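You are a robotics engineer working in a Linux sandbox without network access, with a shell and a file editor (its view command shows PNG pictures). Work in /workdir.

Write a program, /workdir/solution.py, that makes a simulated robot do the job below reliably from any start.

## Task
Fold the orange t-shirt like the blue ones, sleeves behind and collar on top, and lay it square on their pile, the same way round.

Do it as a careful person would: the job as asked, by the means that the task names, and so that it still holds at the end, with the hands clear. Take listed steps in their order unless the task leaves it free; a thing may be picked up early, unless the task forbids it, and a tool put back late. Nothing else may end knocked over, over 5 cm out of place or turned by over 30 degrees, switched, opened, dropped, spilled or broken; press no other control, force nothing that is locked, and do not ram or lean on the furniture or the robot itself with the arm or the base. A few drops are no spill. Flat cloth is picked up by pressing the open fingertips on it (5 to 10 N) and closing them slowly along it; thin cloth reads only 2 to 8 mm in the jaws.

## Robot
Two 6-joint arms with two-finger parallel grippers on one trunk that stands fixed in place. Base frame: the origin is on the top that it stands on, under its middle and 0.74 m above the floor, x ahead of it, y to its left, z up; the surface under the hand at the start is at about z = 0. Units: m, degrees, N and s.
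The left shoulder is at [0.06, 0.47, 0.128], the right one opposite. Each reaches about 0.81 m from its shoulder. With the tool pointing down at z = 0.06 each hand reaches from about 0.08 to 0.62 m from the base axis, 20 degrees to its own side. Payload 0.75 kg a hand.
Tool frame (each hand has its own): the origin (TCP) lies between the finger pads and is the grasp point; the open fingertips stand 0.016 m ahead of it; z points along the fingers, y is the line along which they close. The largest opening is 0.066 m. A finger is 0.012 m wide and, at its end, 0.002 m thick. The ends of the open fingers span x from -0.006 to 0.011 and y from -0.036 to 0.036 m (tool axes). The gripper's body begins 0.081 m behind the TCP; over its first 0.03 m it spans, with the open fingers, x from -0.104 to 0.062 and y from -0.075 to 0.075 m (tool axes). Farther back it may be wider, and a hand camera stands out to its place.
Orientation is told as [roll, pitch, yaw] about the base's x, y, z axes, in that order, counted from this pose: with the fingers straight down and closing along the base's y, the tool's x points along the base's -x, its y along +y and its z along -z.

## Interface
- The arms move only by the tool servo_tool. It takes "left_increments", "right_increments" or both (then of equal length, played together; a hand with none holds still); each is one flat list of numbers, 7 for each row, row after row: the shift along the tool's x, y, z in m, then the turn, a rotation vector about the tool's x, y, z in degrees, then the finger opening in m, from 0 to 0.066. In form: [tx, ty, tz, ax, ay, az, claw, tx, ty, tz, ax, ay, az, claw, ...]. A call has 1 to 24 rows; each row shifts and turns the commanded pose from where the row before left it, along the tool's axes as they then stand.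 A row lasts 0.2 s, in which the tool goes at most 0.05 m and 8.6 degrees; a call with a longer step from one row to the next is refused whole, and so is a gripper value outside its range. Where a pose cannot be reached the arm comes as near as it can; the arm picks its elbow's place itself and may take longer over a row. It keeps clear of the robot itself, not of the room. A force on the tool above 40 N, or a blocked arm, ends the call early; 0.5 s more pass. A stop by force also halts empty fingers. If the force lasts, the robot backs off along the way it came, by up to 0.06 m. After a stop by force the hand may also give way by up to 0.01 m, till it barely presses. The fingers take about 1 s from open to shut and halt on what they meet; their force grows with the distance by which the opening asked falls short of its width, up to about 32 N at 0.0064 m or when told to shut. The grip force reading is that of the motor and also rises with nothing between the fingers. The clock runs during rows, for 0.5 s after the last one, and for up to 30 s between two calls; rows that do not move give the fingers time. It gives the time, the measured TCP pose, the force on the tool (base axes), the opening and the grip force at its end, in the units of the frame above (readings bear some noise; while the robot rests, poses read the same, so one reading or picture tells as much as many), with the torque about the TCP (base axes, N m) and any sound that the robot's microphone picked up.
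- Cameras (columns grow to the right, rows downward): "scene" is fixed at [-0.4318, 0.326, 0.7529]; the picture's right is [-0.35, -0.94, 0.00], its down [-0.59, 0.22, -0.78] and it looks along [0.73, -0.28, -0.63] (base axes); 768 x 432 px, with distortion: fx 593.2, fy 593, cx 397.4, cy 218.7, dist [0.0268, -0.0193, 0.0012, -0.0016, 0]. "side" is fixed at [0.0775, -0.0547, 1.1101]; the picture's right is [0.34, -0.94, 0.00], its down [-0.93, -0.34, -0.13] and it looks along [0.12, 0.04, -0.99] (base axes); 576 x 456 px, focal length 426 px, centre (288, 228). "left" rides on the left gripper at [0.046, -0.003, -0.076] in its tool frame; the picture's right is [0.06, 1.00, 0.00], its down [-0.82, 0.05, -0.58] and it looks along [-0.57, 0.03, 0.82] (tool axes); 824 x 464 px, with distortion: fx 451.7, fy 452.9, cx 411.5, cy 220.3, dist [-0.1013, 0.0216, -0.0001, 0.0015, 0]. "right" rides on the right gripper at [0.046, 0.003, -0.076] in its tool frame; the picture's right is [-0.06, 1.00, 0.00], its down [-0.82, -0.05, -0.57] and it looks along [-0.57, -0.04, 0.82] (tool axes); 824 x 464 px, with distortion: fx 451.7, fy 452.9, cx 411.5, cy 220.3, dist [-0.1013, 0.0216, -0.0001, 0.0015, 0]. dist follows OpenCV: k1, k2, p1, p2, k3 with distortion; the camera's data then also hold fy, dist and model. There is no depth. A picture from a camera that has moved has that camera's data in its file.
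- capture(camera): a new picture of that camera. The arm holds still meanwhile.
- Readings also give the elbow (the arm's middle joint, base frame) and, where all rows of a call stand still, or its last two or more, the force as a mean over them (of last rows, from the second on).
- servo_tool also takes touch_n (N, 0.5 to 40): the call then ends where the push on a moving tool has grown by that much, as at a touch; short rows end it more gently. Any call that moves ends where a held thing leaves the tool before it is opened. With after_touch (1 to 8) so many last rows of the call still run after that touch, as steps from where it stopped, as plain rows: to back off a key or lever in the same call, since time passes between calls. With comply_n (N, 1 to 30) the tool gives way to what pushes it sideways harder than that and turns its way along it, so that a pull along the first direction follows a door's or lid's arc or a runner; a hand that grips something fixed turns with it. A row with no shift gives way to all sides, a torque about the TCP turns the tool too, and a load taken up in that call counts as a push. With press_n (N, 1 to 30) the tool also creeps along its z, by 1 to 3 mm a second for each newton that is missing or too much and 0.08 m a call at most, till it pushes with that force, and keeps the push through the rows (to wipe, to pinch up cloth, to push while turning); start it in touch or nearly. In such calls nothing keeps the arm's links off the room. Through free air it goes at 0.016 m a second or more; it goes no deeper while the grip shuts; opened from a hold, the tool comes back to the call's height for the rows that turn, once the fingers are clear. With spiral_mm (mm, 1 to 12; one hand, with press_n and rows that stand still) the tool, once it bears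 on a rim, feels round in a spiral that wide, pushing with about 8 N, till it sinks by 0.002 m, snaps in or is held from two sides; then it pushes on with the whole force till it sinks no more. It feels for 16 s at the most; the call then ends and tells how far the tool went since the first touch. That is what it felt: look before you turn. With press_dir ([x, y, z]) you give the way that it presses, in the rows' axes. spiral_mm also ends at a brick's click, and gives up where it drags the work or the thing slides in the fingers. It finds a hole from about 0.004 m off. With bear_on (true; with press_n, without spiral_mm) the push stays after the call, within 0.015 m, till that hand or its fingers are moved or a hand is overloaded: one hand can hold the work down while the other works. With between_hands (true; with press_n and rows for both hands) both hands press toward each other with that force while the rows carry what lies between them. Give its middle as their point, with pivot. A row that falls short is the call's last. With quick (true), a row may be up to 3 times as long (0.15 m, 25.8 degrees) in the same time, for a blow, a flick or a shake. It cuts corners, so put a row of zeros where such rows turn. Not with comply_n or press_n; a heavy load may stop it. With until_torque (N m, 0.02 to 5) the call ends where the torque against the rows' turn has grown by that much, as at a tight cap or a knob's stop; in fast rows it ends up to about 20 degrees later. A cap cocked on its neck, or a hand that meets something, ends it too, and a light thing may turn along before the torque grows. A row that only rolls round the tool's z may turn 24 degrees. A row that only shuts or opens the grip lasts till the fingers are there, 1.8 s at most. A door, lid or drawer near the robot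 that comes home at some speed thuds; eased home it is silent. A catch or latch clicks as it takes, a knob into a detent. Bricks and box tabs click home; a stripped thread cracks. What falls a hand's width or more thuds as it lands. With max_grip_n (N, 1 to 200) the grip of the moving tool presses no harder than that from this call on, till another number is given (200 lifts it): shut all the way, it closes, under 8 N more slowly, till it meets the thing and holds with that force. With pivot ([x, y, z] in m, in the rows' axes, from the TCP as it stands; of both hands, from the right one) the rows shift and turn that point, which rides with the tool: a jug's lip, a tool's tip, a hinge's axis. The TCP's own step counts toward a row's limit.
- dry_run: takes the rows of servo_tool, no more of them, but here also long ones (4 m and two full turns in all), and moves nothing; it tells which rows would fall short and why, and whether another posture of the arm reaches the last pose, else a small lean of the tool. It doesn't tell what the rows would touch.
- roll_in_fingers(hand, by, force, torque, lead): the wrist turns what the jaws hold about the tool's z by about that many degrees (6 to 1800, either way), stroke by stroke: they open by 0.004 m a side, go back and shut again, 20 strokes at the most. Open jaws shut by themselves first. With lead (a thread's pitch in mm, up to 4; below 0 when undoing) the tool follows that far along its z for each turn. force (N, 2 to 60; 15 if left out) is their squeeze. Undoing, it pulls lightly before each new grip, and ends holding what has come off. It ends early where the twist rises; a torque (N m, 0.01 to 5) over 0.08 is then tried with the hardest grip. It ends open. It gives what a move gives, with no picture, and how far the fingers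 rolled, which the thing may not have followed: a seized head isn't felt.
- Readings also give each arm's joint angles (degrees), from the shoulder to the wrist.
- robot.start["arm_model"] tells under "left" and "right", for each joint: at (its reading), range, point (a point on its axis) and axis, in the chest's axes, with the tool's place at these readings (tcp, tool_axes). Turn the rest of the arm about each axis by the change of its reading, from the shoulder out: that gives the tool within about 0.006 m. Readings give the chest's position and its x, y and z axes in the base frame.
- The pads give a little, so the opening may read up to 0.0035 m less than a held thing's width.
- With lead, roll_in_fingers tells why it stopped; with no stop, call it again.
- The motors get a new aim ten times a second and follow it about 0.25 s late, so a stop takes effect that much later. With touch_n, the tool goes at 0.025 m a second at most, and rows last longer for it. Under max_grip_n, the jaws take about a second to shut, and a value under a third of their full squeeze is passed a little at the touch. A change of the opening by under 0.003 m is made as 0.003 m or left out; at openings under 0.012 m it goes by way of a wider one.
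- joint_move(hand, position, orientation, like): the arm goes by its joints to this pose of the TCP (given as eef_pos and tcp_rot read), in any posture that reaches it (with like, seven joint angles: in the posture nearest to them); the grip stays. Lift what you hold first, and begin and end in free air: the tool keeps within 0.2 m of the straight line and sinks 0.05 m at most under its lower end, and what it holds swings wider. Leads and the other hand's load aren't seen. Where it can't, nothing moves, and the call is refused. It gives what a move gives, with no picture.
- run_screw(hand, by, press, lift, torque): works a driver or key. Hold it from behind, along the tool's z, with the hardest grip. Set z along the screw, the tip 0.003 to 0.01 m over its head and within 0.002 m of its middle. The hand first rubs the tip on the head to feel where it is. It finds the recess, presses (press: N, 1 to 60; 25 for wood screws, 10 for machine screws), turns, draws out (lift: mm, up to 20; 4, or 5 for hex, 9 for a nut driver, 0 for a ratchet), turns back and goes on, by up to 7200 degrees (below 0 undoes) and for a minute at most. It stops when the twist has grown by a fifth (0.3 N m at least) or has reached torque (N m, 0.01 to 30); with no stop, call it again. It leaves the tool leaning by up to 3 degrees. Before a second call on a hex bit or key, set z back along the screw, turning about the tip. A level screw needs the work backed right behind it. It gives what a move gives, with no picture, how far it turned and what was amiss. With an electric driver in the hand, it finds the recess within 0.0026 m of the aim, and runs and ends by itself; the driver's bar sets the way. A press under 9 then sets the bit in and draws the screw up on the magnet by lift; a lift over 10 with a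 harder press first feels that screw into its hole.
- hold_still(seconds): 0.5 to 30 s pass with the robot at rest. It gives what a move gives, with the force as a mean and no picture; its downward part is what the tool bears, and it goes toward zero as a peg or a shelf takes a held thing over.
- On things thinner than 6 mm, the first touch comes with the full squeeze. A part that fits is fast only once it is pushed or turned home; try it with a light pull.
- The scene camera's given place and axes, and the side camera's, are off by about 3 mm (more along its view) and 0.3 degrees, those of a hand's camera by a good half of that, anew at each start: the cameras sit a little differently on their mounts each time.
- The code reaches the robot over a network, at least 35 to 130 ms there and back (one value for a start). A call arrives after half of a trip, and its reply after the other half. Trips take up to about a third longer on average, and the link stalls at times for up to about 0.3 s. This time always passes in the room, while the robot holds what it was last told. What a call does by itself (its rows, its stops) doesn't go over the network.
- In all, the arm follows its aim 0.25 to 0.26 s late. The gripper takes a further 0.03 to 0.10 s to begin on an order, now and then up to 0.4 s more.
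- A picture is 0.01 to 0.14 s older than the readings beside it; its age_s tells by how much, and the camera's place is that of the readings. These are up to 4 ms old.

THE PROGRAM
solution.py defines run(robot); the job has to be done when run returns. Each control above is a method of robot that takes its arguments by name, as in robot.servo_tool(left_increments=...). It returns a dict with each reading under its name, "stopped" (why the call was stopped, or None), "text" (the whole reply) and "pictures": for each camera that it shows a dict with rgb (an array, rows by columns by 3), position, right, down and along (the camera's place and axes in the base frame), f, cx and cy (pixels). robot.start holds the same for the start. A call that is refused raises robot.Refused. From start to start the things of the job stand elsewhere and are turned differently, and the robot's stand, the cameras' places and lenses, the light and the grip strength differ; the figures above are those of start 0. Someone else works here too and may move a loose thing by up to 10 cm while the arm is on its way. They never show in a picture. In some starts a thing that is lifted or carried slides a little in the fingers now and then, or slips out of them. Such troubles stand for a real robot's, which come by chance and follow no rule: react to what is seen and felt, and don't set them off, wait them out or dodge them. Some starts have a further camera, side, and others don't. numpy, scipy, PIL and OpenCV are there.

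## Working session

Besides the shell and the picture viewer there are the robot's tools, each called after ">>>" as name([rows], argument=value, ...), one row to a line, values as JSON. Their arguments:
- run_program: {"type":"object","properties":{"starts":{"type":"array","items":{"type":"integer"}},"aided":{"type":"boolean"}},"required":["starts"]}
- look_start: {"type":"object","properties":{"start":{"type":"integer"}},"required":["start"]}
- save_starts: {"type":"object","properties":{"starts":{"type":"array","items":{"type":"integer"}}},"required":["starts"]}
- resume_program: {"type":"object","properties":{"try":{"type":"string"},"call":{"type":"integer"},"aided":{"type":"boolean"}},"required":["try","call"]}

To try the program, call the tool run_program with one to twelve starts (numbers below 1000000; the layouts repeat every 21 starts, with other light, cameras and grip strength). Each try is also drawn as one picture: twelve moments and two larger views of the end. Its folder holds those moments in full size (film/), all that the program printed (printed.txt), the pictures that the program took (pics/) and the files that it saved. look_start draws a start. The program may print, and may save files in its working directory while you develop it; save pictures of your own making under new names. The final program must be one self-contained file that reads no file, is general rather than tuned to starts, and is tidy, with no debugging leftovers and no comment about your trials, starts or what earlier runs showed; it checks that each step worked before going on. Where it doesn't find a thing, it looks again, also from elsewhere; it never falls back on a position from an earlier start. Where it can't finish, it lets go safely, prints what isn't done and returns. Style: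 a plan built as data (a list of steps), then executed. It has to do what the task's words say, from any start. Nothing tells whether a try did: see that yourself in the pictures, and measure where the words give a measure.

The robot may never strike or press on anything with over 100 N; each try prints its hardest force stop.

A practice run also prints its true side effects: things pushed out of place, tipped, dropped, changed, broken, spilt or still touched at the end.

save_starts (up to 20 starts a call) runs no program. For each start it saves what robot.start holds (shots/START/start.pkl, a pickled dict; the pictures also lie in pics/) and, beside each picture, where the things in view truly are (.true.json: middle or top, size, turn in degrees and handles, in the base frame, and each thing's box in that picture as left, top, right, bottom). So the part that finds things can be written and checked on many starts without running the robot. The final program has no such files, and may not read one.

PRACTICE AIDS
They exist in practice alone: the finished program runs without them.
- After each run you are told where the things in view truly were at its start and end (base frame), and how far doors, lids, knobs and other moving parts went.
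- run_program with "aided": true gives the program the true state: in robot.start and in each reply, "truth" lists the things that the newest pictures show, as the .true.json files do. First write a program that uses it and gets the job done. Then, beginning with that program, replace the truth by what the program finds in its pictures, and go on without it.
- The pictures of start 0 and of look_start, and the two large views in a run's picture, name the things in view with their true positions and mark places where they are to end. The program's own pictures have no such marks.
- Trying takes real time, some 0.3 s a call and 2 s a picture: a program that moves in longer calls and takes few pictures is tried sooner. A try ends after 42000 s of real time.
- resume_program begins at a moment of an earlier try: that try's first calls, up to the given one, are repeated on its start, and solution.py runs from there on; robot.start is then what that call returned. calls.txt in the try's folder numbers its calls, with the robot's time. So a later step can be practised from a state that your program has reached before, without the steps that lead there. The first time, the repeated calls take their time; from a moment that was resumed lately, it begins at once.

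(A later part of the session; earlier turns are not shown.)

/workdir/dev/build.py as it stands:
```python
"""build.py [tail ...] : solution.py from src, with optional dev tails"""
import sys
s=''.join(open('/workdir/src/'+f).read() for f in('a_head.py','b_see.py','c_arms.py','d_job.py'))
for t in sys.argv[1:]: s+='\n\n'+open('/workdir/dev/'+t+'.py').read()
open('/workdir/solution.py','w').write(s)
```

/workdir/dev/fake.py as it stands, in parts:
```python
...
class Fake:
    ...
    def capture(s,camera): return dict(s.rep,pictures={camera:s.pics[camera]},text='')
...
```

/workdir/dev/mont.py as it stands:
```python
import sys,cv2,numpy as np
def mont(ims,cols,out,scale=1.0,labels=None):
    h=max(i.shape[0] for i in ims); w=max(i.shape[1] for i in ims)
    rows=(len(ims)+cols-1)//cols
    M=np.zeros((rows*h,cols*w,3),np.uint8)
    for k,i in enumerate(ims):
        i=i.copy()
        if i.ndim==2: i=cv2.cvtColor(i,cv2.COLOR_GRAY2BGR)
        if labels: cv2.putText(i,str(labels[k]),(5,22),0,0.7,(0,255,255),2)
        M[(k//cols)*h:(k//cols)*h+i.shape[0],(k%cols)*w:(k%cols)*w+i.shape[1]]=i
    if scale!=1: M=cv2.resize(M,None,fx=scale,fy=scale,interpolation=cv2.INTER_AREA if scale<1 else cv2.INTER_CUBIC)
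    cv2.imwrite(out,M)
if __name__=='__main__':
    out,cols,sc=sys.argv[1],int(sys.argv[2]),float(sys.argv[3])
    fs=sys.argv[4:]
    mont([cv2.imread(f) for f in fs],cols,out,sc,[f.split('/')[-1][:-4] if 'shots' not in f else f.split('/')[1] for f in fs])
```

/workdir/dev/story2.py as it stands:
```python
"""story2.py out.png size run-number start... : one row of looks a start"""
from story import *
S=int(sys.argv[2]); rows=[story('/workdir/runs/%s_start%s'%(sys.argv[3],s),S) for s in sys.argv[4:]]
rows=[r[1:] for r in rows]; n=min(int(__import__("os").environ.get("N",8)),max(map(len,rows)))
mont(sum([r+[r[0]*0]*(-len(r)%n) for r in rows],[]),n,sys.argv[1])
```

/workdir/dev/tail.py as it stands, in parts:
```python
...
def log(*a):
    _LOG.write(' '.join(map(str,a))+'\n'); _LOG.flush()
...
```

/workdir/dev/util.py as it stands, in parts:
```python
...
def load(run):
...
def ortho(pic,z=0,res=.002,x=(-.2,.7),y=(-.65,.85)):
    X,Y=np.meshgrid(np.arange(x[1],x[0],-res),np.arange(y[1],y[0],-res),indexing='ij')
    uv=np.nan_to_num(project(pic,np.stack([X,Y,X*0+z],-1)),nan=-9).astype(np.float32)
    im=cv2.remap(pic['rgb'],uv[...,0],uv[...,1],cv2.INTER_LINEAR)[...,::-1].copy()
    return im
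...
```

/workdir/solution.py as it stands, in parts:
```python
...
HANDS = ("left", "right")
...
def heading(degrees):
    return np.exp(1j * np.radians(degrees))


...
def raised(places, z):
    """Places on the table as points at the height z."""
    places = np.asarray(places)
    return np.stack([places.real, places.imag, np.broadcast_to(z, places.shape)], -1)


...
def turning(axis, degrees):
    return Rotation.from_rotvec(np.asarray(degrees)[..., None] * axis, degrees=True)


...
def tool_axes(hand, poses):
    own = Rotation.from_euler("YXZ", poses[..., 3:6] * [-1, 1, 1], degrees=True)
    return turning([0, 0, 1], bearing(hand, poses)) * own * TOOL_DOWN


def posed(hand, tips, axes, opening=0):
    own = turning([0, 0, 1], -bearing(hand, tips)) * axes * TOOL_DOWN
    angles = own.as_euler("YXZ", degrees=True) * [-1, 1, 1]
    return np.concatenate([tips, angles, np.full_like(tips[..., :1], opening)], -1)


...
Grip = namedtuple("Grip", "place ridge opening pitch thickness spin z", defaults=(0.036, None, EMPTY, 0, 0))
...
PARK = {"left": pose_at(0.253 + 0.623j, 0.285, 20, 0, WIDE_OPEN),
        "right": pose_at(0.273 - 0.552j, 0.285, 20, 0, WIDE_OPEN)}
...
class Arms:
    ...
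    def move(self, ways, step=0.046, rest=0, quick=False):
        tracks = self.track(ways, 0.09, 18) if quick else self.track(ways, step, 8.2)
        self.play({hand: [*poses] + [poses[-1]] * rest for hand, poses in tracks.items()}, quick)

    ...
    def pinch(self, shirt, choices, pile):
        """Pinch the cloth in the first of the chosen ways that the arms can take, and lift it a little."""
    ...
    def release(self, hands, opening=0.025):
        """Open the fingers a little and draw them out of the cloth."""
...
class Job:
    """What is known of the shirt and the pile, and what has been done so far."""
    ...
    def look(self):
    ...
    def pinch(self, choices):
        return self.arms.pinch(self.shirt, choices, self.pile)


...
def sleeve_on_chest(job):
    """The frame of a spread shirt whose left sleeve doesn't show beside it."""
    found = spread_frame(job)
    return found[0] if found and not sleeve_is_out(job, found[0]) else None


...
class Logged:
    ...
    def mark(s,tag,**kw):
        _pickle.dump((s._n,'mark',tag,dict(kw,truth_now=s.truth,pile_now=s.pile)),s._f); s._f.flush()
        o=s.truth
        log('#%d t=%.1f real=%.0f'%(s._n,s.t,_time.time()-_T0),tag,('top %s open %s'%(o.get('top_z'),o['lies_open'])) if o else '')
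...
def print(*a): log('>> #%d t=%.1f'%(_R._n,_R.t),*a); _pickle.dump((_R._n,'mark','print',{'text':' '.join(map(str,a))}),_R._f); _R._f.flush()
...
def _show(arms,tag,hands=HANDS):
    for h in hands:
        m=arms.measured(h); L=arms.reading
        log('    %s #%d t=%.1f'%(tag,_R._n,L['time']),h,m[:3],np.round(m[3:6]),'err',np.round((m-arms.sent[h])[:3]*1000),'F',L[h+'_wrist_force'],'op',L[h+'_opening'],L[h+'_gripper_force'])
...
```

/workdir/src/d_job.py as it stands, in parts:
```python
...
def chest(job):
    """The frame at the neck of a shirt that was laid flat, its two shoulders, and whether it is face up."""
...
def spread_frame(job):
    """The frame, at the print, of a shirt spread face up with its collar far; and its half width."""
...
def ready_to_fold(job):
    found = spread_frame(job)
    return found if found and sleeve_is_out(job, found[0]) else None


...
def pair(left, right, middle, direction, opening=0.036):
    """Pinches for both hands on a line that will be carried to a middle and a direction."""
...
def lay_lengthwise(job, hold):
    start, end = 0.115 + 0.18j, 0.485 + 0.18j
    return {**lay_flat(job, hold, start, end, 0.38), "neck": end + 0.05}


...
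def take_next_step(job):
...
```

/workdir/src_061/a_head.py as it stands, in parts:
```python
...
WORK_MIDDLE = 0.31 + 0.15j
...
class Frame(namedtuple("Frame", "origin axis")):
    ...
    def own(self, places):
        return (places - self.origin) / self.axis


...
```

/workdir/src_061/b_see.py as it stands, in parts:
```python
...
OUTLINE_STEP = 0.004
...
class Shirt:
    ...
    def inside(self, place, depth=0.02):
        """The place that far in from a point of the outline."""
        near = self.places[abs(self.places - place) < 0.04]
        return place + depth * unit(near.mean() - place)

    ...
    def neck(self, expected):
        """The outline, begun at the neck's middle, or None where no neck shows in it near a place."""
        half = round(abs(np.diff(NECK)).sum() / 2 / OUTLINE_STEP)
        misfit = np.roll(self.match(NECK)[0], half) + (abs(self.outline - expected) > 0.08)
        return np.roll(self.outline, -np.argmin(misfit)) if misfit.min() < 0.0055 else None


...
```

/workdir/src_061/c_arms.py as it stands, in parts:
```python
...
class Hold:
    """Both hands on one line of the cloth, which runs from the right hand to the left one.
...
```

View /workdir/view/a.png

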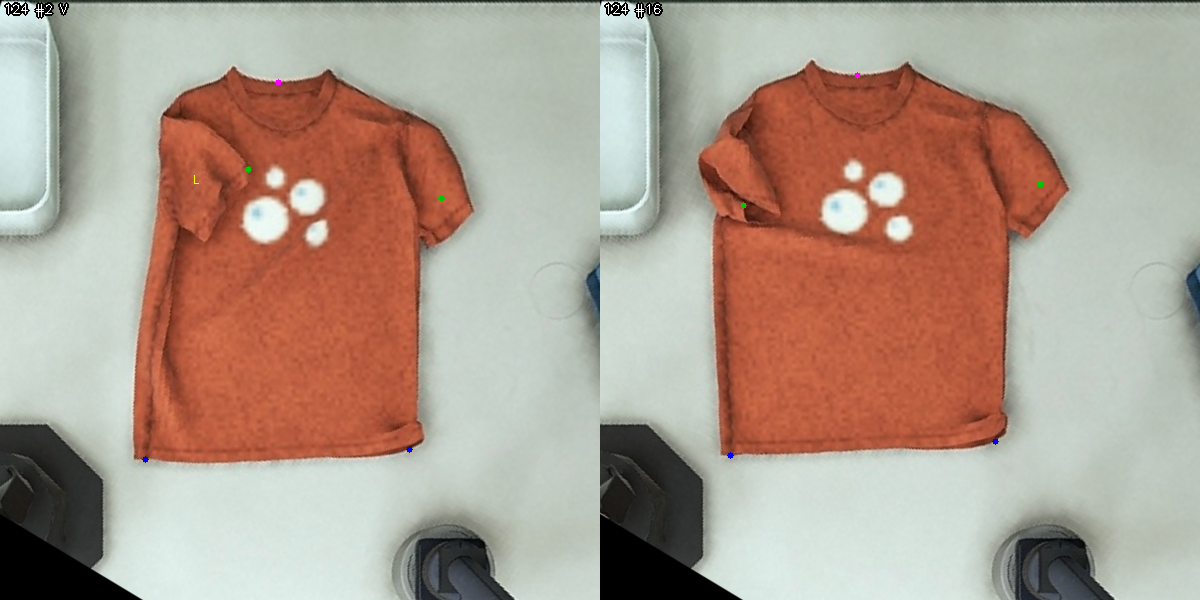

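```bash
cd /workdir; cat > dev/vb.py <<'E'
RUN=int(_os.getcwd().split('/')[-1].split('_')[0]) if '_start' in _os.getcwd() else 0
V={}
V[63]=dict(at=.025+.095j,ridge=80,op=.022,pitch=25,way=[(.005+.02j,.03,0),(.005+.06j,.035,-30),(.0+.095j,.02,-50)])
V[64]=dict(at=.02+.088j,ridge=-25,op=.02,pitch=0,way=[(.005+.025j,.04,None),(.005+.07j,.045,None),(.0+.11j,.015,None)])
V[65]=dict(at=.025+.095j,ridge=60,op=.022,pitch=0,way=[(.005+.02j,.04,0),(.005+.06j,.055,-20),(.0+.11j,.025,-45)])
def _run(robot):
    v=V[max(k for k in V if k<=RUN)]
    job=Job(robot); job.cameras=['side','scene']; arms=job.arms; job.left_at={'neck':.535+.18j}
    for h in HANDS: arms.sent[h]=PARK[h].copy()
    arms.astray.clear(); job.look(); frame=sleeve_on_chest(job); print('turn the sleeve')
    job.pinch([{'left':Grip(frame(v['at']),frame.axis*heading(v['ridge']),v['op'],v['pitch'])}])
    def snap(): _show(arms,'v',['left']); robot.capture(camera='scene'); robot.capture(camera='left'); robot.mark('hang')
    snap(); p0=arms.sent['left']; a0=tool_axes('left',p0)
    for k,(w,z,roll) in enumerate(v['way']):
        r=(-20,-40,-55)[k] if roll is None else roll-v['pitch']
        ax=turning(raised(frame.axis,0),r)*a0
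        arms.move({'left':[posed('left',p0[:3]+raised(frame.axis*w,z),ax)]},step=.03); snap()
    arms.release(['left'],v.get('open',.025)); job.look()
E
cat > dev/vv.py <<'E'
from util import *
import solution as S
ims=[]
for r in sys.argv[1:]:
    last={}; row=[]
    for n,name,kw,d in load('/workdir/runs/'+r):
        if name!='mark': last.update(d.get('pictures') or {}); continue
        if kw=='hang': row.append(cv2.resize(last['left']['rgb'][:,180:644,::-1],(300,300),interpolation=cv2.INTER_AREA))
        if kw=='look': end=cv2.resize(ortho(last['side'],.008,.001,(.2,.58),(.04,.42)),(300,300),interpolation=cv2.INTER_AREA)
    ims+=(row+[end*0]*5)[:5]+[end]
mont(ims,6,'/workdir/view/a.png')
E
python3 dev/build.py tail vb
```

```text
(no output)
```

>>> resume_program(try="061_start124", call=101, aided=true)

```text
start 124: the program ran to its end; ended at 164 s after 26 calls; force stops 0; side effects: none; picture: runs/063_start124/film.png
truly, at the start (base frame, m): orange t-shirt middle [0.213, 0.08, 0.028], its own corners (two of the hem, then the upper outer ends) [[0.17, 0.053, 0.002], [0.194, 0.11, 0.002], [0.157, 0.133, 0.01], [0.224, 0.012, 0.001]], the middle of its top edge [0.274, 0.096, 0.016], 20% lying open; shallow washing basket middle [0.48, 0.55, 0.03], turned -90.0 degrees; folded blue t-shirt middle [0.266, -0.271, 0.031], turned -73.0 degrees; folded blue t-shirt middle [0.264, -0.264, 0.01], turned -76.0 degrees
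truly, at the end (base frame, m): orange t-shirt middle [0.356, 0.192, 0.005], its own corners (two of the hem, then the upper outer ends) [[0.13, 0.333, 0.005], [0.15, 0.046, 0.013], [0.435, 0.001, 0.001], [0.413, 0.279, 0.023]], the middle of its top edge [0.549, 0.208, 0.002], 87% lying open; shallow washing basket middle [0.474, 0.549, 0.03], turned -92.0 degrees; folded blue t-shirt middle [0.266, -0.271, 0.031], turned -73.0 degrees; folded blue t-shirt middle [0.264, -0.264, 0.01], turned -76.0 degrees
```

>>> resume_program(try="061_start124", call=101, aided=true)

```text
start 124: the program ran to its end; ended at 159 s after 26 calls; force stops 0; side effects: none; picture: runs/064_start124/film.png
truly, at the start (base frame, m): orange t-shirt middle [0.213, 0.08, 0.028], its own corners (two of the hem, then the upper outer ends) [[0.17, 0.053, 0.002], [0.194, 0.11, 0.002], [0.157, 0.133, 0.01], [0.224, 0.012, 0.001]], the middle of its top edge [0.274, 0.096, 0.016], 20% lying open; shallow washing basket middle [0.48, 0.55, 0.03], turned -90.0 degrees; folded blue t-shirt middle [0.266, -0.271, 0.031], turned -73.0 degrees; folded blue t-shirt middle [0.264, -0.264, 0.01], turned -76.0 degrees
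truly, at the end (base frame, m): orange t-shirt middle [0.351, 0.187, 0.005], its own corners (two of the hem, then the upper outer ends) [[0.127, 0.335, 0.007], [0.142, 0.045, 0.019], [0.421, -0.008, 0.001], [0.446, 0.297, 0.011]], the middle of its top edge [0.543, 0.19, 0.002], 90% lying open; shallow washing basket middle [0.482, 0.571, 0.03], turned -90.0 degrees; folded blue t-shirt middle [0.266, -0.271, 0.031], turned -73.0 degrees; folded blue t-shirt middle [0.264, -0.264, 0.01], turned -76.0 degrees
```

>>> resume_program(try="061_start124", call=101, aided=true)

```text
start 124: the program ran to its end; ended at 162 s after 25 calls; force stops 0; side effects: none; picture: runs/065_start124/film.png
truly, at the start (base frame, m): orange t-shirt middle [0.213, 0.08, 0.028], its own corners (two of the hem, then the upper outer ends) [[0.17, 0.053, 0.002], [0.194, 0.11, 0.002], [0.157, 0.133, 0.01], [0.224, 0.012, 0.001]], the middle of its top edge [0.274, 0.096, 0.016], 20% lying open; shallow washing basket middle [0.48, 0.55, 0.03], turned -90.0 degrees; folded blue t-shirt middle [0.266, -0.271, 0.031], turned -73.0 degrees; folded blue t-shirt middle [0.264, -0.264, 0.01], turned -76.0 degrees
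truly, at the end (base frame, m): orange t-shirt middle [0.356, 0.192, 0.006], its own corners (two of the hem, then the upper outer ends) [[0.13, 0.334, 0.008], [0.149, 0.045, 0.014], [0.434, -0.001, 0.001], [0.411, 0.306, 0.033]], the middle of its top edge [0.549, 0.205, 0.002], 88% lying open; shallow washing basket middle [0.471, 0.554, 0.03], turned -91.0 degrees; folded blue t-shirt middle [0.266, -0.271, 0.031], turned -73.0 degrees; folded blue t-shirt middle [0.264, -0.264, 0.01], turned -76.0 degrees
```

```bash
cd /workdir; cat runs/06[345]_start124/log.txt | grep -v "pile\|look\|shift"; cd dev; PYTHONPATH=.. python3 vv.py 063_start124 064_start124 065_start124
```

```text
>> #2 t=141.0 turn the sleeve
#8 t=147.4 real=20 grips top 0.029 open 0.84
    press #8 t=147.4 left [0.43  0.269 0.006] [ -8.  24. 108.] err [-0. -1. 14.] F [-0.6, -1.0, 14.0] op 0.0218 0.3
    v #10 t=153.7 left [0.423 0.274 0.013] [-10.  24. 109.] err [-7.  4. -8.] F [0.6, 0.3, -5.6] op 0.0021 6.1
#12 t=153.7 real=107 hang top 0.031 open 0.84
    v #13 t=155.6 left [0.433 0.29  0.048] [  2.   1. 105.] err [-3.  0. -3.] F [10.1, -5.2, -0.8] op 0.0021 5.5
#15 t=155.6 real=125 hang top 0.052 open 0.84
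    v #16 t=157.3 left [0.437 0.329 0.057] [ 12. -27. 104.] err [-2. -0.  1.] F [5.8, -2.0, 1.2] op 0.0021 5.7
#18 t=157.3 real=141 hang top 0.067 open 0.86
    v #19 t=158.8 left [0.435 0.36  0.051] [ 20. -47. 106.] err [-1. -4. 10.] F [-3.5, -3.0, 9.7] op 0.0021 5.6
#21 t=158.8 real=158 hang top 0.065 open 0.87
>> #2 t=141.0 turn the sleeve
#8 t=147.3 real=16 grips top 0.03 open 0.84
    press #8 t=147.3 left [0.42  0.254 0.004] [0. 0. 3.] err [ 1.  1. 11.] F [1.2, -1.3, 12.4] op 0.0198 0.1
    v #10 t=149.5 left [0.412 0.259 0.011] [-2.  0.  3.] err [-7.  5. -8.] F [-0.5, 1.2, -6.1] op 0.0021 33.0
#12 t=149.5 real=48 hang top 0.034 open 0.84
    v #13 t=151.0 left [0.424 0.279 0.056] [  7. -18.   1.] err [-1.  0. -3.] F [9.9, -4.1, -0.9] op 0.0018 32.1
#15 t=151.0 real=62 hang top 0.063 open 0.84
    v #16 t=152.6 left [0.427 0.324 0.069] [ 14. -37.  -1.] err [-1.  0.  5.] F [2.1, -0.3, 2.9] op 0.0018 32.8
#18 t=152.6 real=77 hang top 0.077 open 0.86
    v #19 t=153.7 left [0.427 0.352 0.056] [ 21. -53.  -1.] err [  2. -12.  22.] F [-1.5, -3.2, 25.1] op 0.0018 33.1
#21 t=153.7 real=90 hang top 0.07 open 0.89
>> #2 t=141.0 turn the sleeve
#7 t=146.3 real=14 grips top 0.029 open 0.84
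    press #7 t=146.3 left [0.428 0.26  0.004] [ 0. -0. 87.] err [ 1.  0. 12.] F [0.8, 0.3, 12.5] op 0.0218 0.0
    v #9 t=152.7 left [0.42  0.264 0.01 ] [-2. -0. 87.] err [-8.  5. -8.] F [-0.2, -0.4, -5.4] op 0.0023 6.9
#11 t=152.7 real=84 hang top 0.03 open 0.83
    v #12 t=153.8 left [0.426 0.281 0.051] [-2. -0. 84.] err [-8.  2. -8.] F [-0.7, 0.0, -4.1] op 0.0023 6.9
#14 t=153.8 real=96 hang top 0.058 open 0.83
    v #15 t=155.3 left [0.433 0.319 0.071] [  5. -19.  80.] err [-2. -0. -3.] F [10.6, -3.2, -1.5] op 0.0023 6.7
#17 t=155.3 real=110 hang top 0.083 open 0.85
    v #18 t=157.1 left [0.433 0.366 0.052] [ 12. -44.  78.] err [-0. -3.  9.] F [-0.1, -1.2, 7.3] op 0.0023 6.9
#20 t=157.1 real=126 hang top 0.071 open 0.87Traceback (most recent call last):
  File "/workdir/dev/vv.py", line 1, in <module>
    from util import *
  File "/workdir/dev/util.py", line 1, in <module>
    import pickle,cv2,numpy as np,json,sys
ModuleNotFoundError: No module named 'cv2'
```

View /workdir/view/a.png

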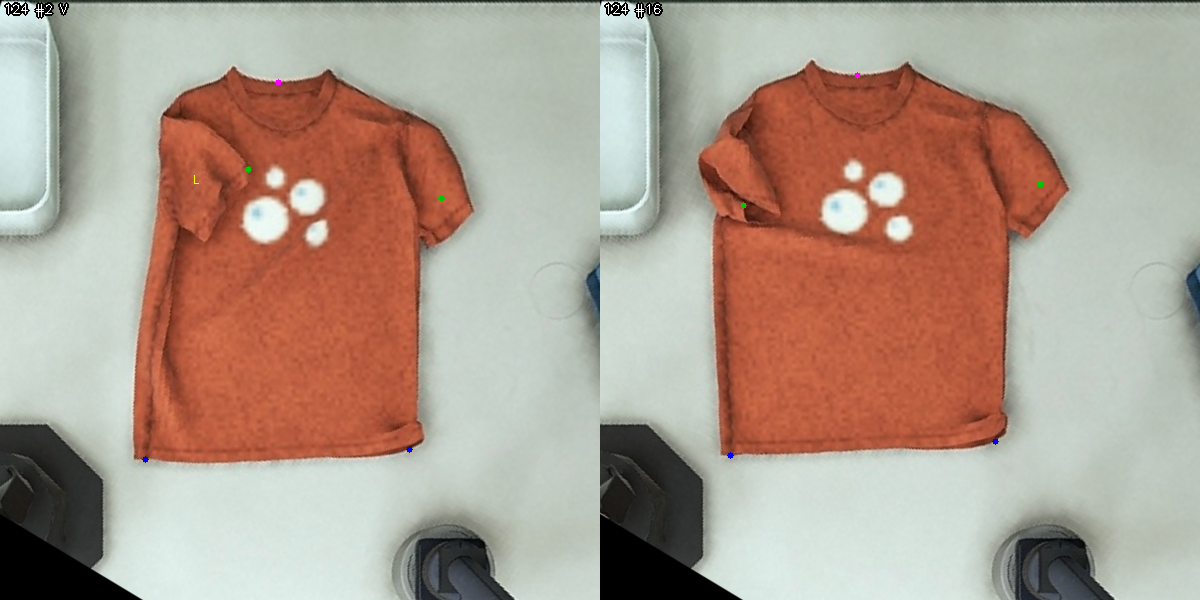

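```bash
cd /workdir/dev; sed -i '/import solution/d' vv.py; python3 vv.py 063_start124 064_start124 065_start124
```

```text
(no output)
```

View /workdir/view/a.png

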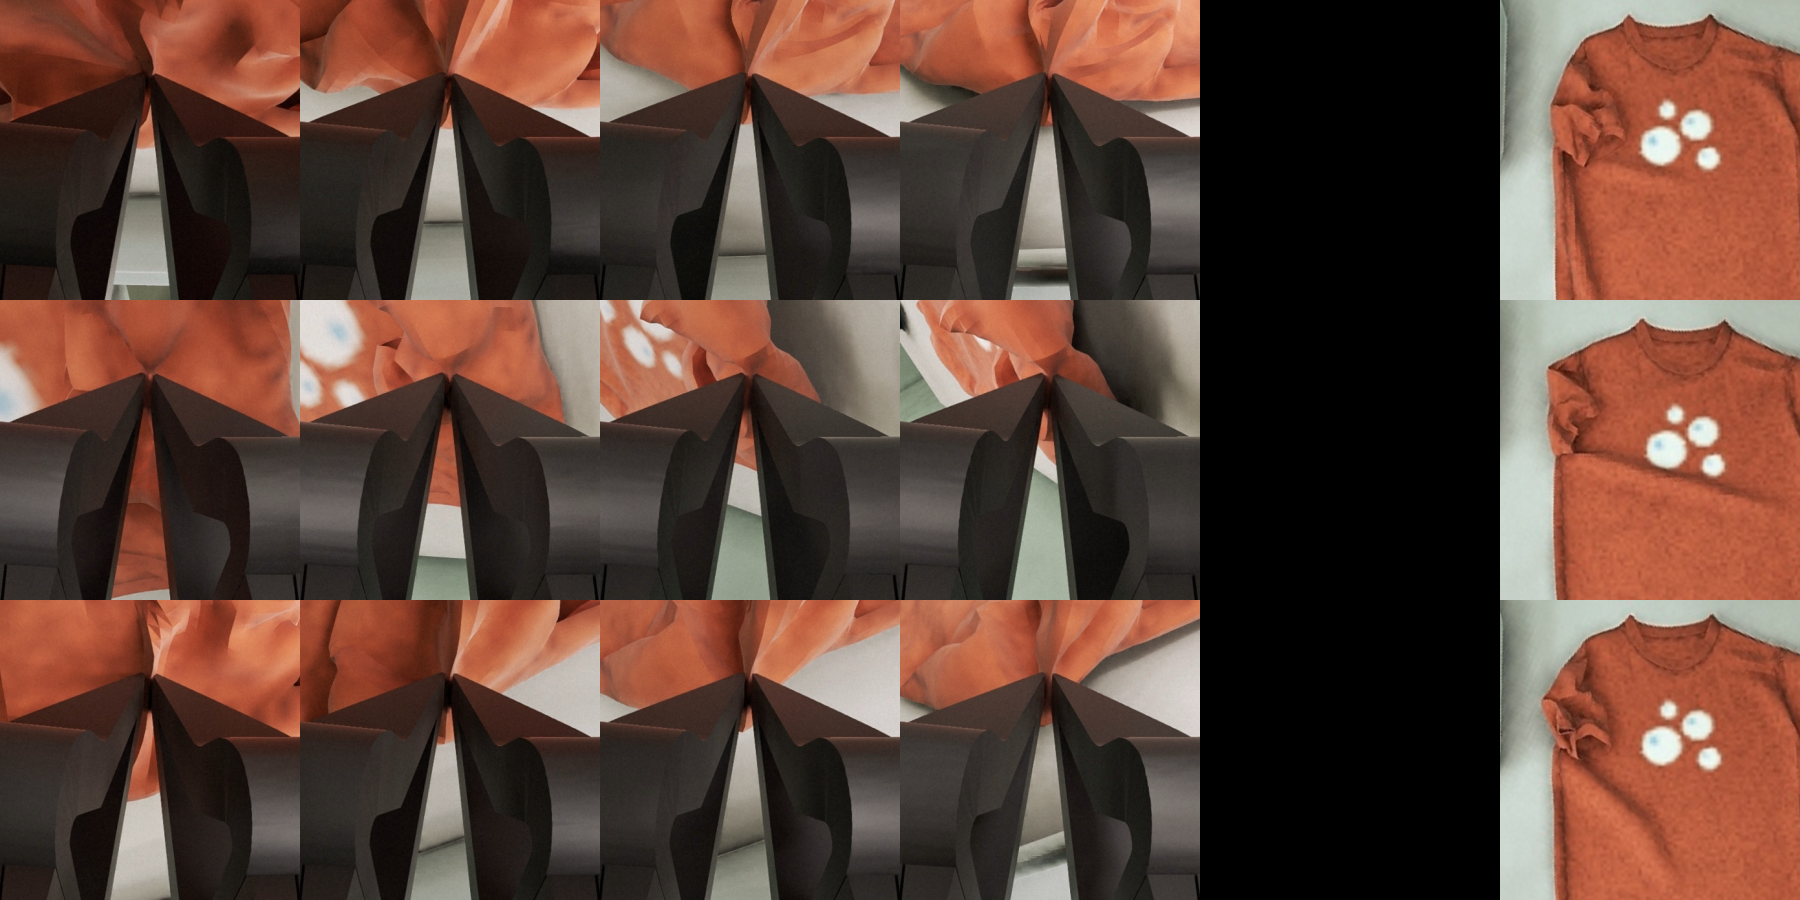

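```bash
cd /workdir; cat > dev/vb.py <<'E'
RUN=int(_os.getcwd().split('/')[-1].split('_')[0]) if '_start' in _os.getcwd() else 0
V={}
V[66]=dict(run=.085,depth=.019,op=.03,up=0)
V[67]=dict(run=.10,depth=.019,op=.03,up=0)
def _run(robot):
    v=V[max(k for k in V if k<=RUN)]
    job=Job(robot); job.cameras=['side','scene']; arms=job.arms; job.left_at={'neck':.535+.18j}
    for h in HANDS: arms.sent[h]=PARK[h].copy()
    arms.astray.clear(); job.look(); print('spread')
    outline=job.shirt.neck(job.left_at['neck']); frame,both,_=chest(job)
    left=job.shirt.inside(outline[round(v['run']/OUTLINE_STEP)],v['depth']); right=both[1]; log('own',frame.own(left),frame.own(right))
    g=pair(left,right,WORK_MIDDLE,90); g['left']=g['left']._replace(opening=v['op'])
    hold=Hold(arms,job.pinch([g])); hold.length+=.02
    job.left_at=lay_lengthwise(job,hold); job.look(); log('spread',spread_frame(job),ready_to_fold(job))
E
python3 dev/build.py tail vb
```

```text
(no output)
```

>>> resume_program(try="061_start124", call=101, aided=true)

```text
start 124: the program ran to its end; ended at 172 s after 23 calls; force stops 0; side effects: none; picture: runs/066_start124/film.png
truly, at the start (base frame, m): orange t-shirt middle [0.213, 0.08, 0.028], its own corners (two of the hem, then the upper outer ends) [[0.17, 0.053, 0.002], [0.194, 0.11, 0.002], [0.157, 0.133, 0.01], [0.224, 0.012, 0.001]], the middle of its top edge [0.274, 0.096, 0.016], 20% lying open; shallow washing basket middle [0.48, 0.55, 0.03], turned -90.0 degrees; folded blue t-shirt middle [0.266, -0.271, 0.031], turned -73.0 degrees; folded blue t-shirt middle [0.264, -0.264, 0.01], turned -76.0 degrees
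truly, at the end (base frame, m): orange t-shirt middle [0.323, 0.152, 0.008], its own corners (two of the hem, then the upper outer ends) [[0.182, 0.209, 0.002], [0.137, -0.016, 0.004], [0.444, -0.016, 0.001], [0.3, 0.31, 0.03]], the middle of its top edge [0.5, 0.206, 0.002], 78% lying open; shallow washing basket middle [0.48, 0.55, 0.03], turned -90.0 degrees; folded blue t-shirt middle [0.266, -0.271, 0.031], turned -73.0 degrees; folded blue t-shirt middle [0.264, -0.264, 0.01], turned -76.0 degrees
```

```bash
cd /workdir; cat runs/066_start124/log.txt | grep -v "pile\|look\|shift"; cd dev; python3 story.py ../view/a.png 4 450 066_start124h
```

```text
>> #2 t=141.0 spread
own (-0.020576658075260594+0.06841783224666019j) (-0.04944003365143929-0.1310296684266298j)
#12 t=150.3 real=19 grips top 0.031 open 0.85
    press #12 t=150.3 left [0.522 0.245 0.004] [   8.   29. -105.] err [-0. -2. 12.] F [0.7, -0.6, 8.6] op 0.0294 0.7
    press #12 t=150.3 right [0.488 0.046 0.005] [26. 15. 27.] err [ 3. -6. 12.] F [8.2, 4.9, 12.3] op 0.0369 0.0
    hold #15 t=160.8 left [0.207 0.29  0.428] [ 13.   0. -69.] err [ 2. -3. -2.] F [1.6, 1.3, -6.7] op 0.0018 6.0
    hold #15 t=160.8 right [0.21  0.075 0.414] [49. -0. 25.] err [  5.   8. -16.] F [1.1, -0.2, -4.5] op 0.0034 32.8
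#16 t=160.8 real=122 hang top 0.446 open 0.17
    hold #17 t=164.4 left [0.476 0.29  0.023] [ -1.  -0. -96.] err [-9. -3.  3.] F [-9.0, 2.3, -0.6] op 0.0018 6.0
    hold #17 t=164.4 right [0.475 0.067 0.019] [26.  0. 42.] err [-10.   1.  -1.] F [-14.2, -16.5, -0.2] op 0.0034 33.3
#18 t=164.4 real=147 hang top 0.039 open 0.76
spread None None
```

View /workdir/view/a.png

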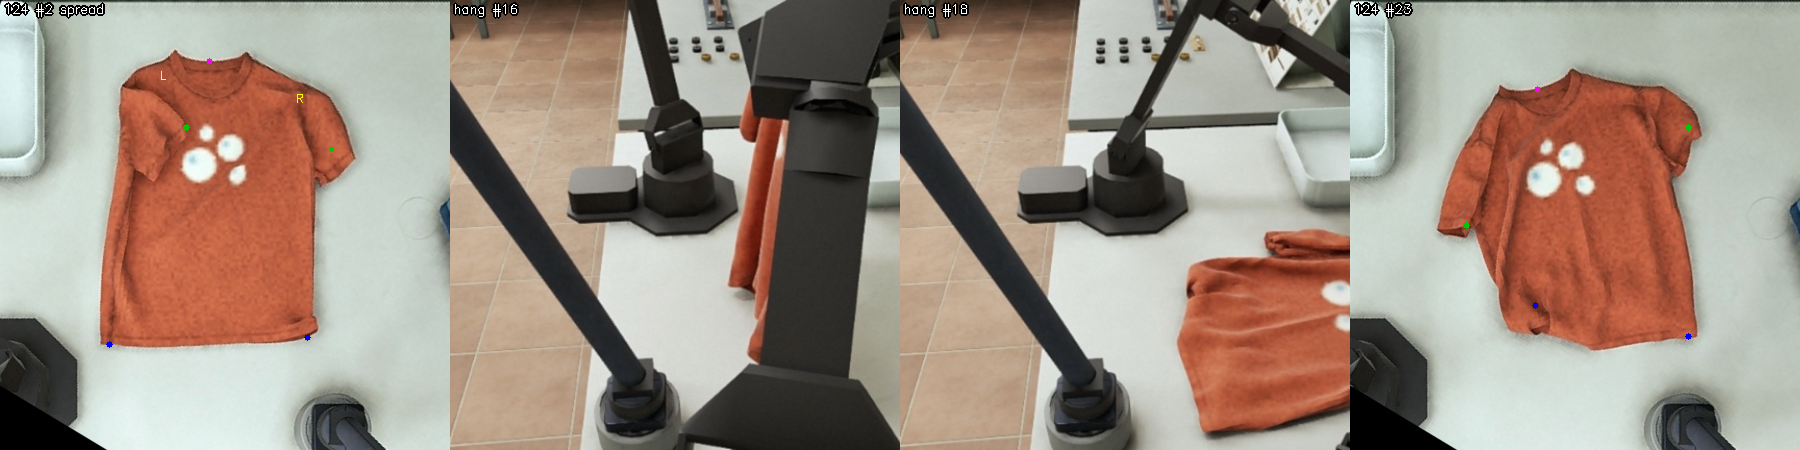

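```bash
cd /workdir; sed -i "s/V\[67\]=.*/V[67]=dict(run=.105,depth=.017,op=.028,up=0)/" dev/vb.py; cat >> dev/vb.py <<'E'
    if not ready_to_fold(job): take_next_step(job); job.look(); log('spread',spread_frame(job),ready_to_fold(job))
E
python3 dev/build.py tail vb
```

```text
(no output)
```

>>> resume_program(try="061_start124", call=101, aided=true)

```text
start 124: the program crashed; ended at 165 s after 19 calls; force stops 0; side effects: child tee is still touched; picture: runs/067_start124/film.png
truly, at the start (base frame, m): orange t-shirt middle [0.213, 0.08, 0.028], its own corners (two of the hem, then the upper outer ends) [[0.17, 0.053, 0.002], [0.194, 0.11, 0.002], [0.157, 0.133, 0.01], [0.224, 0.012, 0.001]], the middle of its top edge [0.274, 0.096, 0.016], 20% lying open; shallow washing basket middle [0.48, 0.55, 0.03], turned -90.0 degrees; folded blue t-shirt middle [0.266, -0.271, 0.031], turned -73.0 degrees; folded blue t-shirt middle [0.264, -0.264, 0.01], turned -76.0 degrees
truly, at the end (base frame, m): orange t-shirt middle [0.355, 0.165, 0.006], its own corners (two of the hem, then the upper outer ends) [[0.132, 0.317, 0.007], [0.149, 0.026, 0.011], [0.429, -0.011, 0.001], [0.447, 0.206, 0.009]], the middle of its top edge [0.538, 0.171, 0.002], 82% lying open; shallow washing basket middle [0.48, 0.55, 0.03], turned -90.0 degrees; folded blue t-shirt middle [0.266, -0.271, 0.031], turned -73.0 degrees; folded blue t-shirt middle [0.264, -0.264, 0.01], turned -76.0 degrees
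Traceback (most recent call last):
  File "<string>", line 67, in run
  File "solution.py", line 1323, in _run
    hold=Hold(arms,job.pinch([g])); hold.length+=.02
                   ~~~~~~~~~^^^^^
  File "solution.py", line 849, in pinch
    return self.arms.pinch(self.shirt, choices, self.pile)
           ~~~~~~~~~~~~~~~^^^^^^^^^^^^^^^^^^^^^^^^^^^^^^^^
  File "solution.py", line 660, in pinch
    self.check_hold(grips)
    ~~~~~~~~~~~~~~~^^^^^^^
  File "<string>", line 61, in _checked
  File "solution.py", line 707, in check_hold
    raise Trouble(f"the {hand} hand holds no cloth")
<run_path>.Trouble: the left hand holds no cloth
```

```bash
cd /workdir; cat runs/067_start124/log.txt | grep -v "pile\|look\|shift"; cd dev; python3 story.py ../view/a.png 3 500 067_start124
```

```text
>> #2 t=141.0 spread
own (-0.02474467687381744+0.08650617219967704j) (-0.04944003365143929-0.1310296684266298j)
#11 t=150.9 real=25 grips top 0.027 open 0.85
    press #11 t=150.9 left [0.515 0.262 0.004] [   7.   29. -105.] err [-0. -1. 11.] F [0.7, -0.8, 8.6] op 0.0276 0.6
    press #11 t=150.9 right [0.487 0.046 0.005] [26. 15. 28.] err [ 2. -4. 17.] F [-8.8, -9.8, 12.3] op 0.0361 0.2
#16 t=160.1 real=91 grips top 0.03 open 0.82
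    press #16 t=160.1 left [0.514 0.261 0.004] [   7.   29. -105.] err [-1. -1. 12.] F [1.2, -1.5, 8.5] op 0.0 22.5
    lost #19 t=164.6 left [0.508 0.266 0.008] [   5.   30. -105.] err [ -7.   3. -11.] F [-0.5, 0.3, -5.9] op 0.0 25.1
    lost #19 t=164.6 right [0.48  0.046 0.011] [24. 16. 28.] err [-5. -4. -9.] F [0.8, -0.2, -1.2] op 0.0034 32.6
Traceback (most recent call last):
  File "<string>", line 67, in run
  File "solution.py", line 1323, in _run
    hold=Hold(arms,job.pinch([g])); hold.length+=.02
                   ~~~~~~~~~^^^^^
  File "solution.py", line 849, in pinch
  File "solution.py", line 660, in pinch
    self.check_hold(grips)
    ~~~~~~~~~~~~~~~^^^^^^^
  File "<string>", line 61, in _checked
  File "solution.py", line 707, in check_hold
    raise Trouble(f"the {hand} hand holds no cloth")
<run_path>.Trouble: the left hand holds no cloth
```

View /workdir/view/a.png

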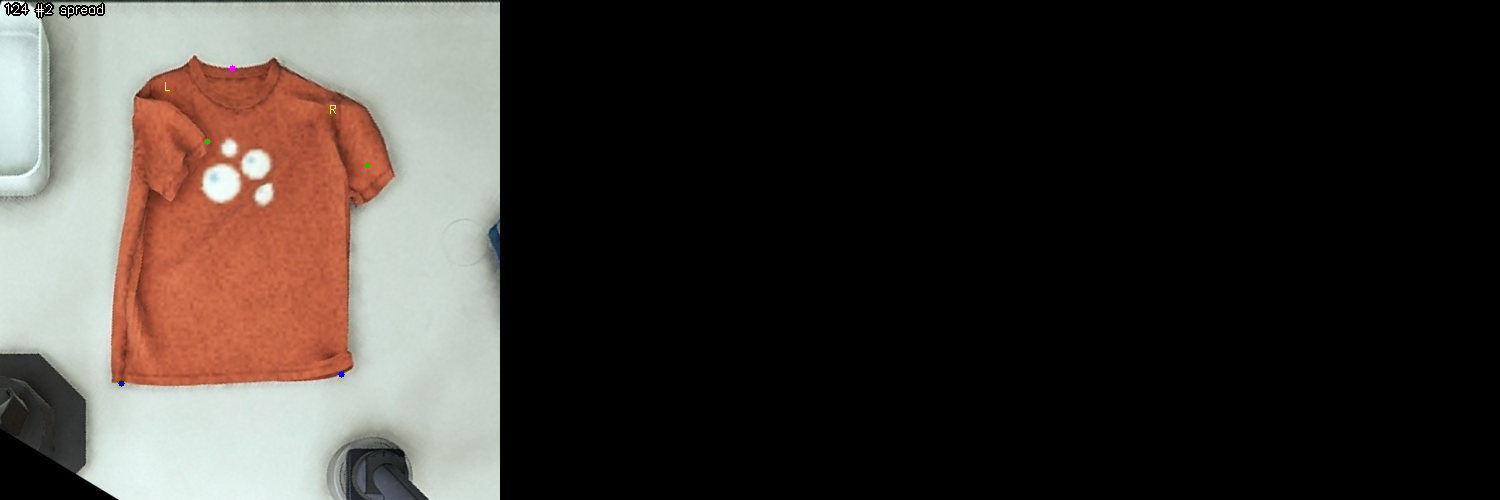

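```bash
cd /workdir; python3 dev/build.py tail; cd dev; N=8 python3 story2.py ../view/a.png 230 052 64 75; python3 t22.py 052 061 | cut -c1-200
```

```text
052:64   top 0.085 open 0.30 | size 252 205 mid  -6  14 turn  -0 fill 0.840 area 0.0442 print 0.0039 at -39   0 | a [-128.  105.] b [-79. 114.] box [-131.  120.  -89.  117.]
052:66   top 0.103 open 0.28 | size 234 212 mid  16   6 turn  11 fill 0.788 area 0.0398 print 0.0040 at -39   7 | a [-91.  99.] b [-94. 101.] box [-115.  141. -109.  111.]
052:75   top 0.079 open 0.32 | size 240 214 mid  13   7 turn   8 fill 0.857 area 0.0447 print 0.0039 at -30 -11 | a [-102.  125.] b [-93. 108.] box [-119.  136.  -98.  122.]
052:75   top 0.079 open 0.32 | size 238 213 mid  12   7 turn   9 fill 0.866 area 0.0448 print 0.0039 at -29 -10 | a [-102.  126.] b [-92. 107.] box [-118.  137.  -98.  122.]
052:81   top 0.093 open 0.27 | size 229 200 mid -12  -2 turn  -0 fill 0.850 area 0.0396 print 0.0044 at -31 -12 | a [-124.   99.] b [-87.  96.] box [-127.  102. -102.   98.]
061:105  top 0.083 open 0.31 | size 236 212 mid   4   6 turn   6 fill 0.884 area 0.0451 print 0.0043 at -37   6 | a [-109.  116.] b [-96. 108.] box [-123.  126. -104.  118.]
061:105  top 0.084 open 0.31 | size 225 213 mid  -0   4 turn   2 fill 0.880 area 0.0429 print 0.0046 at -23  10 | a [-107.  105.] b [-100.  109.] box [-112.  114. -104.  111.]
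061:105  top 0.084 open 0.30 | size 222 214 mid  -3   4 turn   1 fill 0.874 area 0.0423 print 0.0046 at -21   7 | a [-110.  102.] b [-98. 109.] box [-114.  110. -104.  111.]
061:108  top 0.093 open 0.28 | size 222 212 mid  10   4 turn   7 fill 0.846 area 0.0405 print 0.0043 at -31  -5 | a [-98. 113.] b [-92. 102.] box [-111.  125. -104.  113.]
061:108  top 0.085 open 0.33 | size 240 226 mid   8  -1 turn   9 fill 0.848 area 0.0468 print 0.0040 at -23   8 | a [-108.  120.] b [-108.  108.] box [-124.  133. -125.  118.]
061:110  top 0.089 open 0.28 | size 236 188 mid   1   6 turn   0 fill 0.890 area 0.0404 print 0.0042 at -33 -13 | a [-116.  110.] b [-86.  98.] box [-117.  120.  -89.  100.]
061:112  top 0.099 open 0.31 | size 238 205 mid   3  -1 turn   3 fill 0.868 area 0.0433 print 0.0037 at -29  -6 | a [-109.  116.] b [-102.   98.] box [-114.  124. -105.  103.]
061:116  top 0.087 open 0.29 | size 237 196 mid  14  -2 turn  -0 fill 0.855 area 0.0404 print 0.0040 at -37 -10 | a [-100.  122.] b [-95.  94.] box [-104.  132. -100.   96.]
061:117  top 0.087 open 0.31 | size 227 226 mid   4   1 turn   7 fill 0.850 area 0.0443 print 0.0036 at -35  -8 | a [-107.  109.] b [-100.  104.] box [-118.  121. -118.  106.]
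061:121  top 0.083 open 0.32 | size 280 206 mid -14  -1 turn  -0 fill 0.796 area 0.0468 print 0.0039 at -15   4 | a [-114.  118.] b [-101.  101.] box [-155.  126. -104.  103.]
061:123  top 0.096 open 0.30 | size 250 219 mid -25   8 turn   7 fill 0.793 area 0.0441 print 0.0038 at -15 -11 | a [-133.   93.] b [-101.  113.] box [-146.   97. -110.  120.]
061:124  top 0.085 open 0.29 | size 240 230 mid  -0   8 turn   4 fill 0.811 area 0.0454 print 0.0045 at -30 -31 | a [-116.  112.] b [-105.  111.] box [-117.  122. -109.  124.]
061:125  top 0.083 open 0.36 | size 278 253 mid -23  27 turn   3 fill 0.745 area 0.0532 print 0.0032 at   0 -42 | a [-136.  116.] b [-98. 135.] box [-157.  119. -105.  156.]
```

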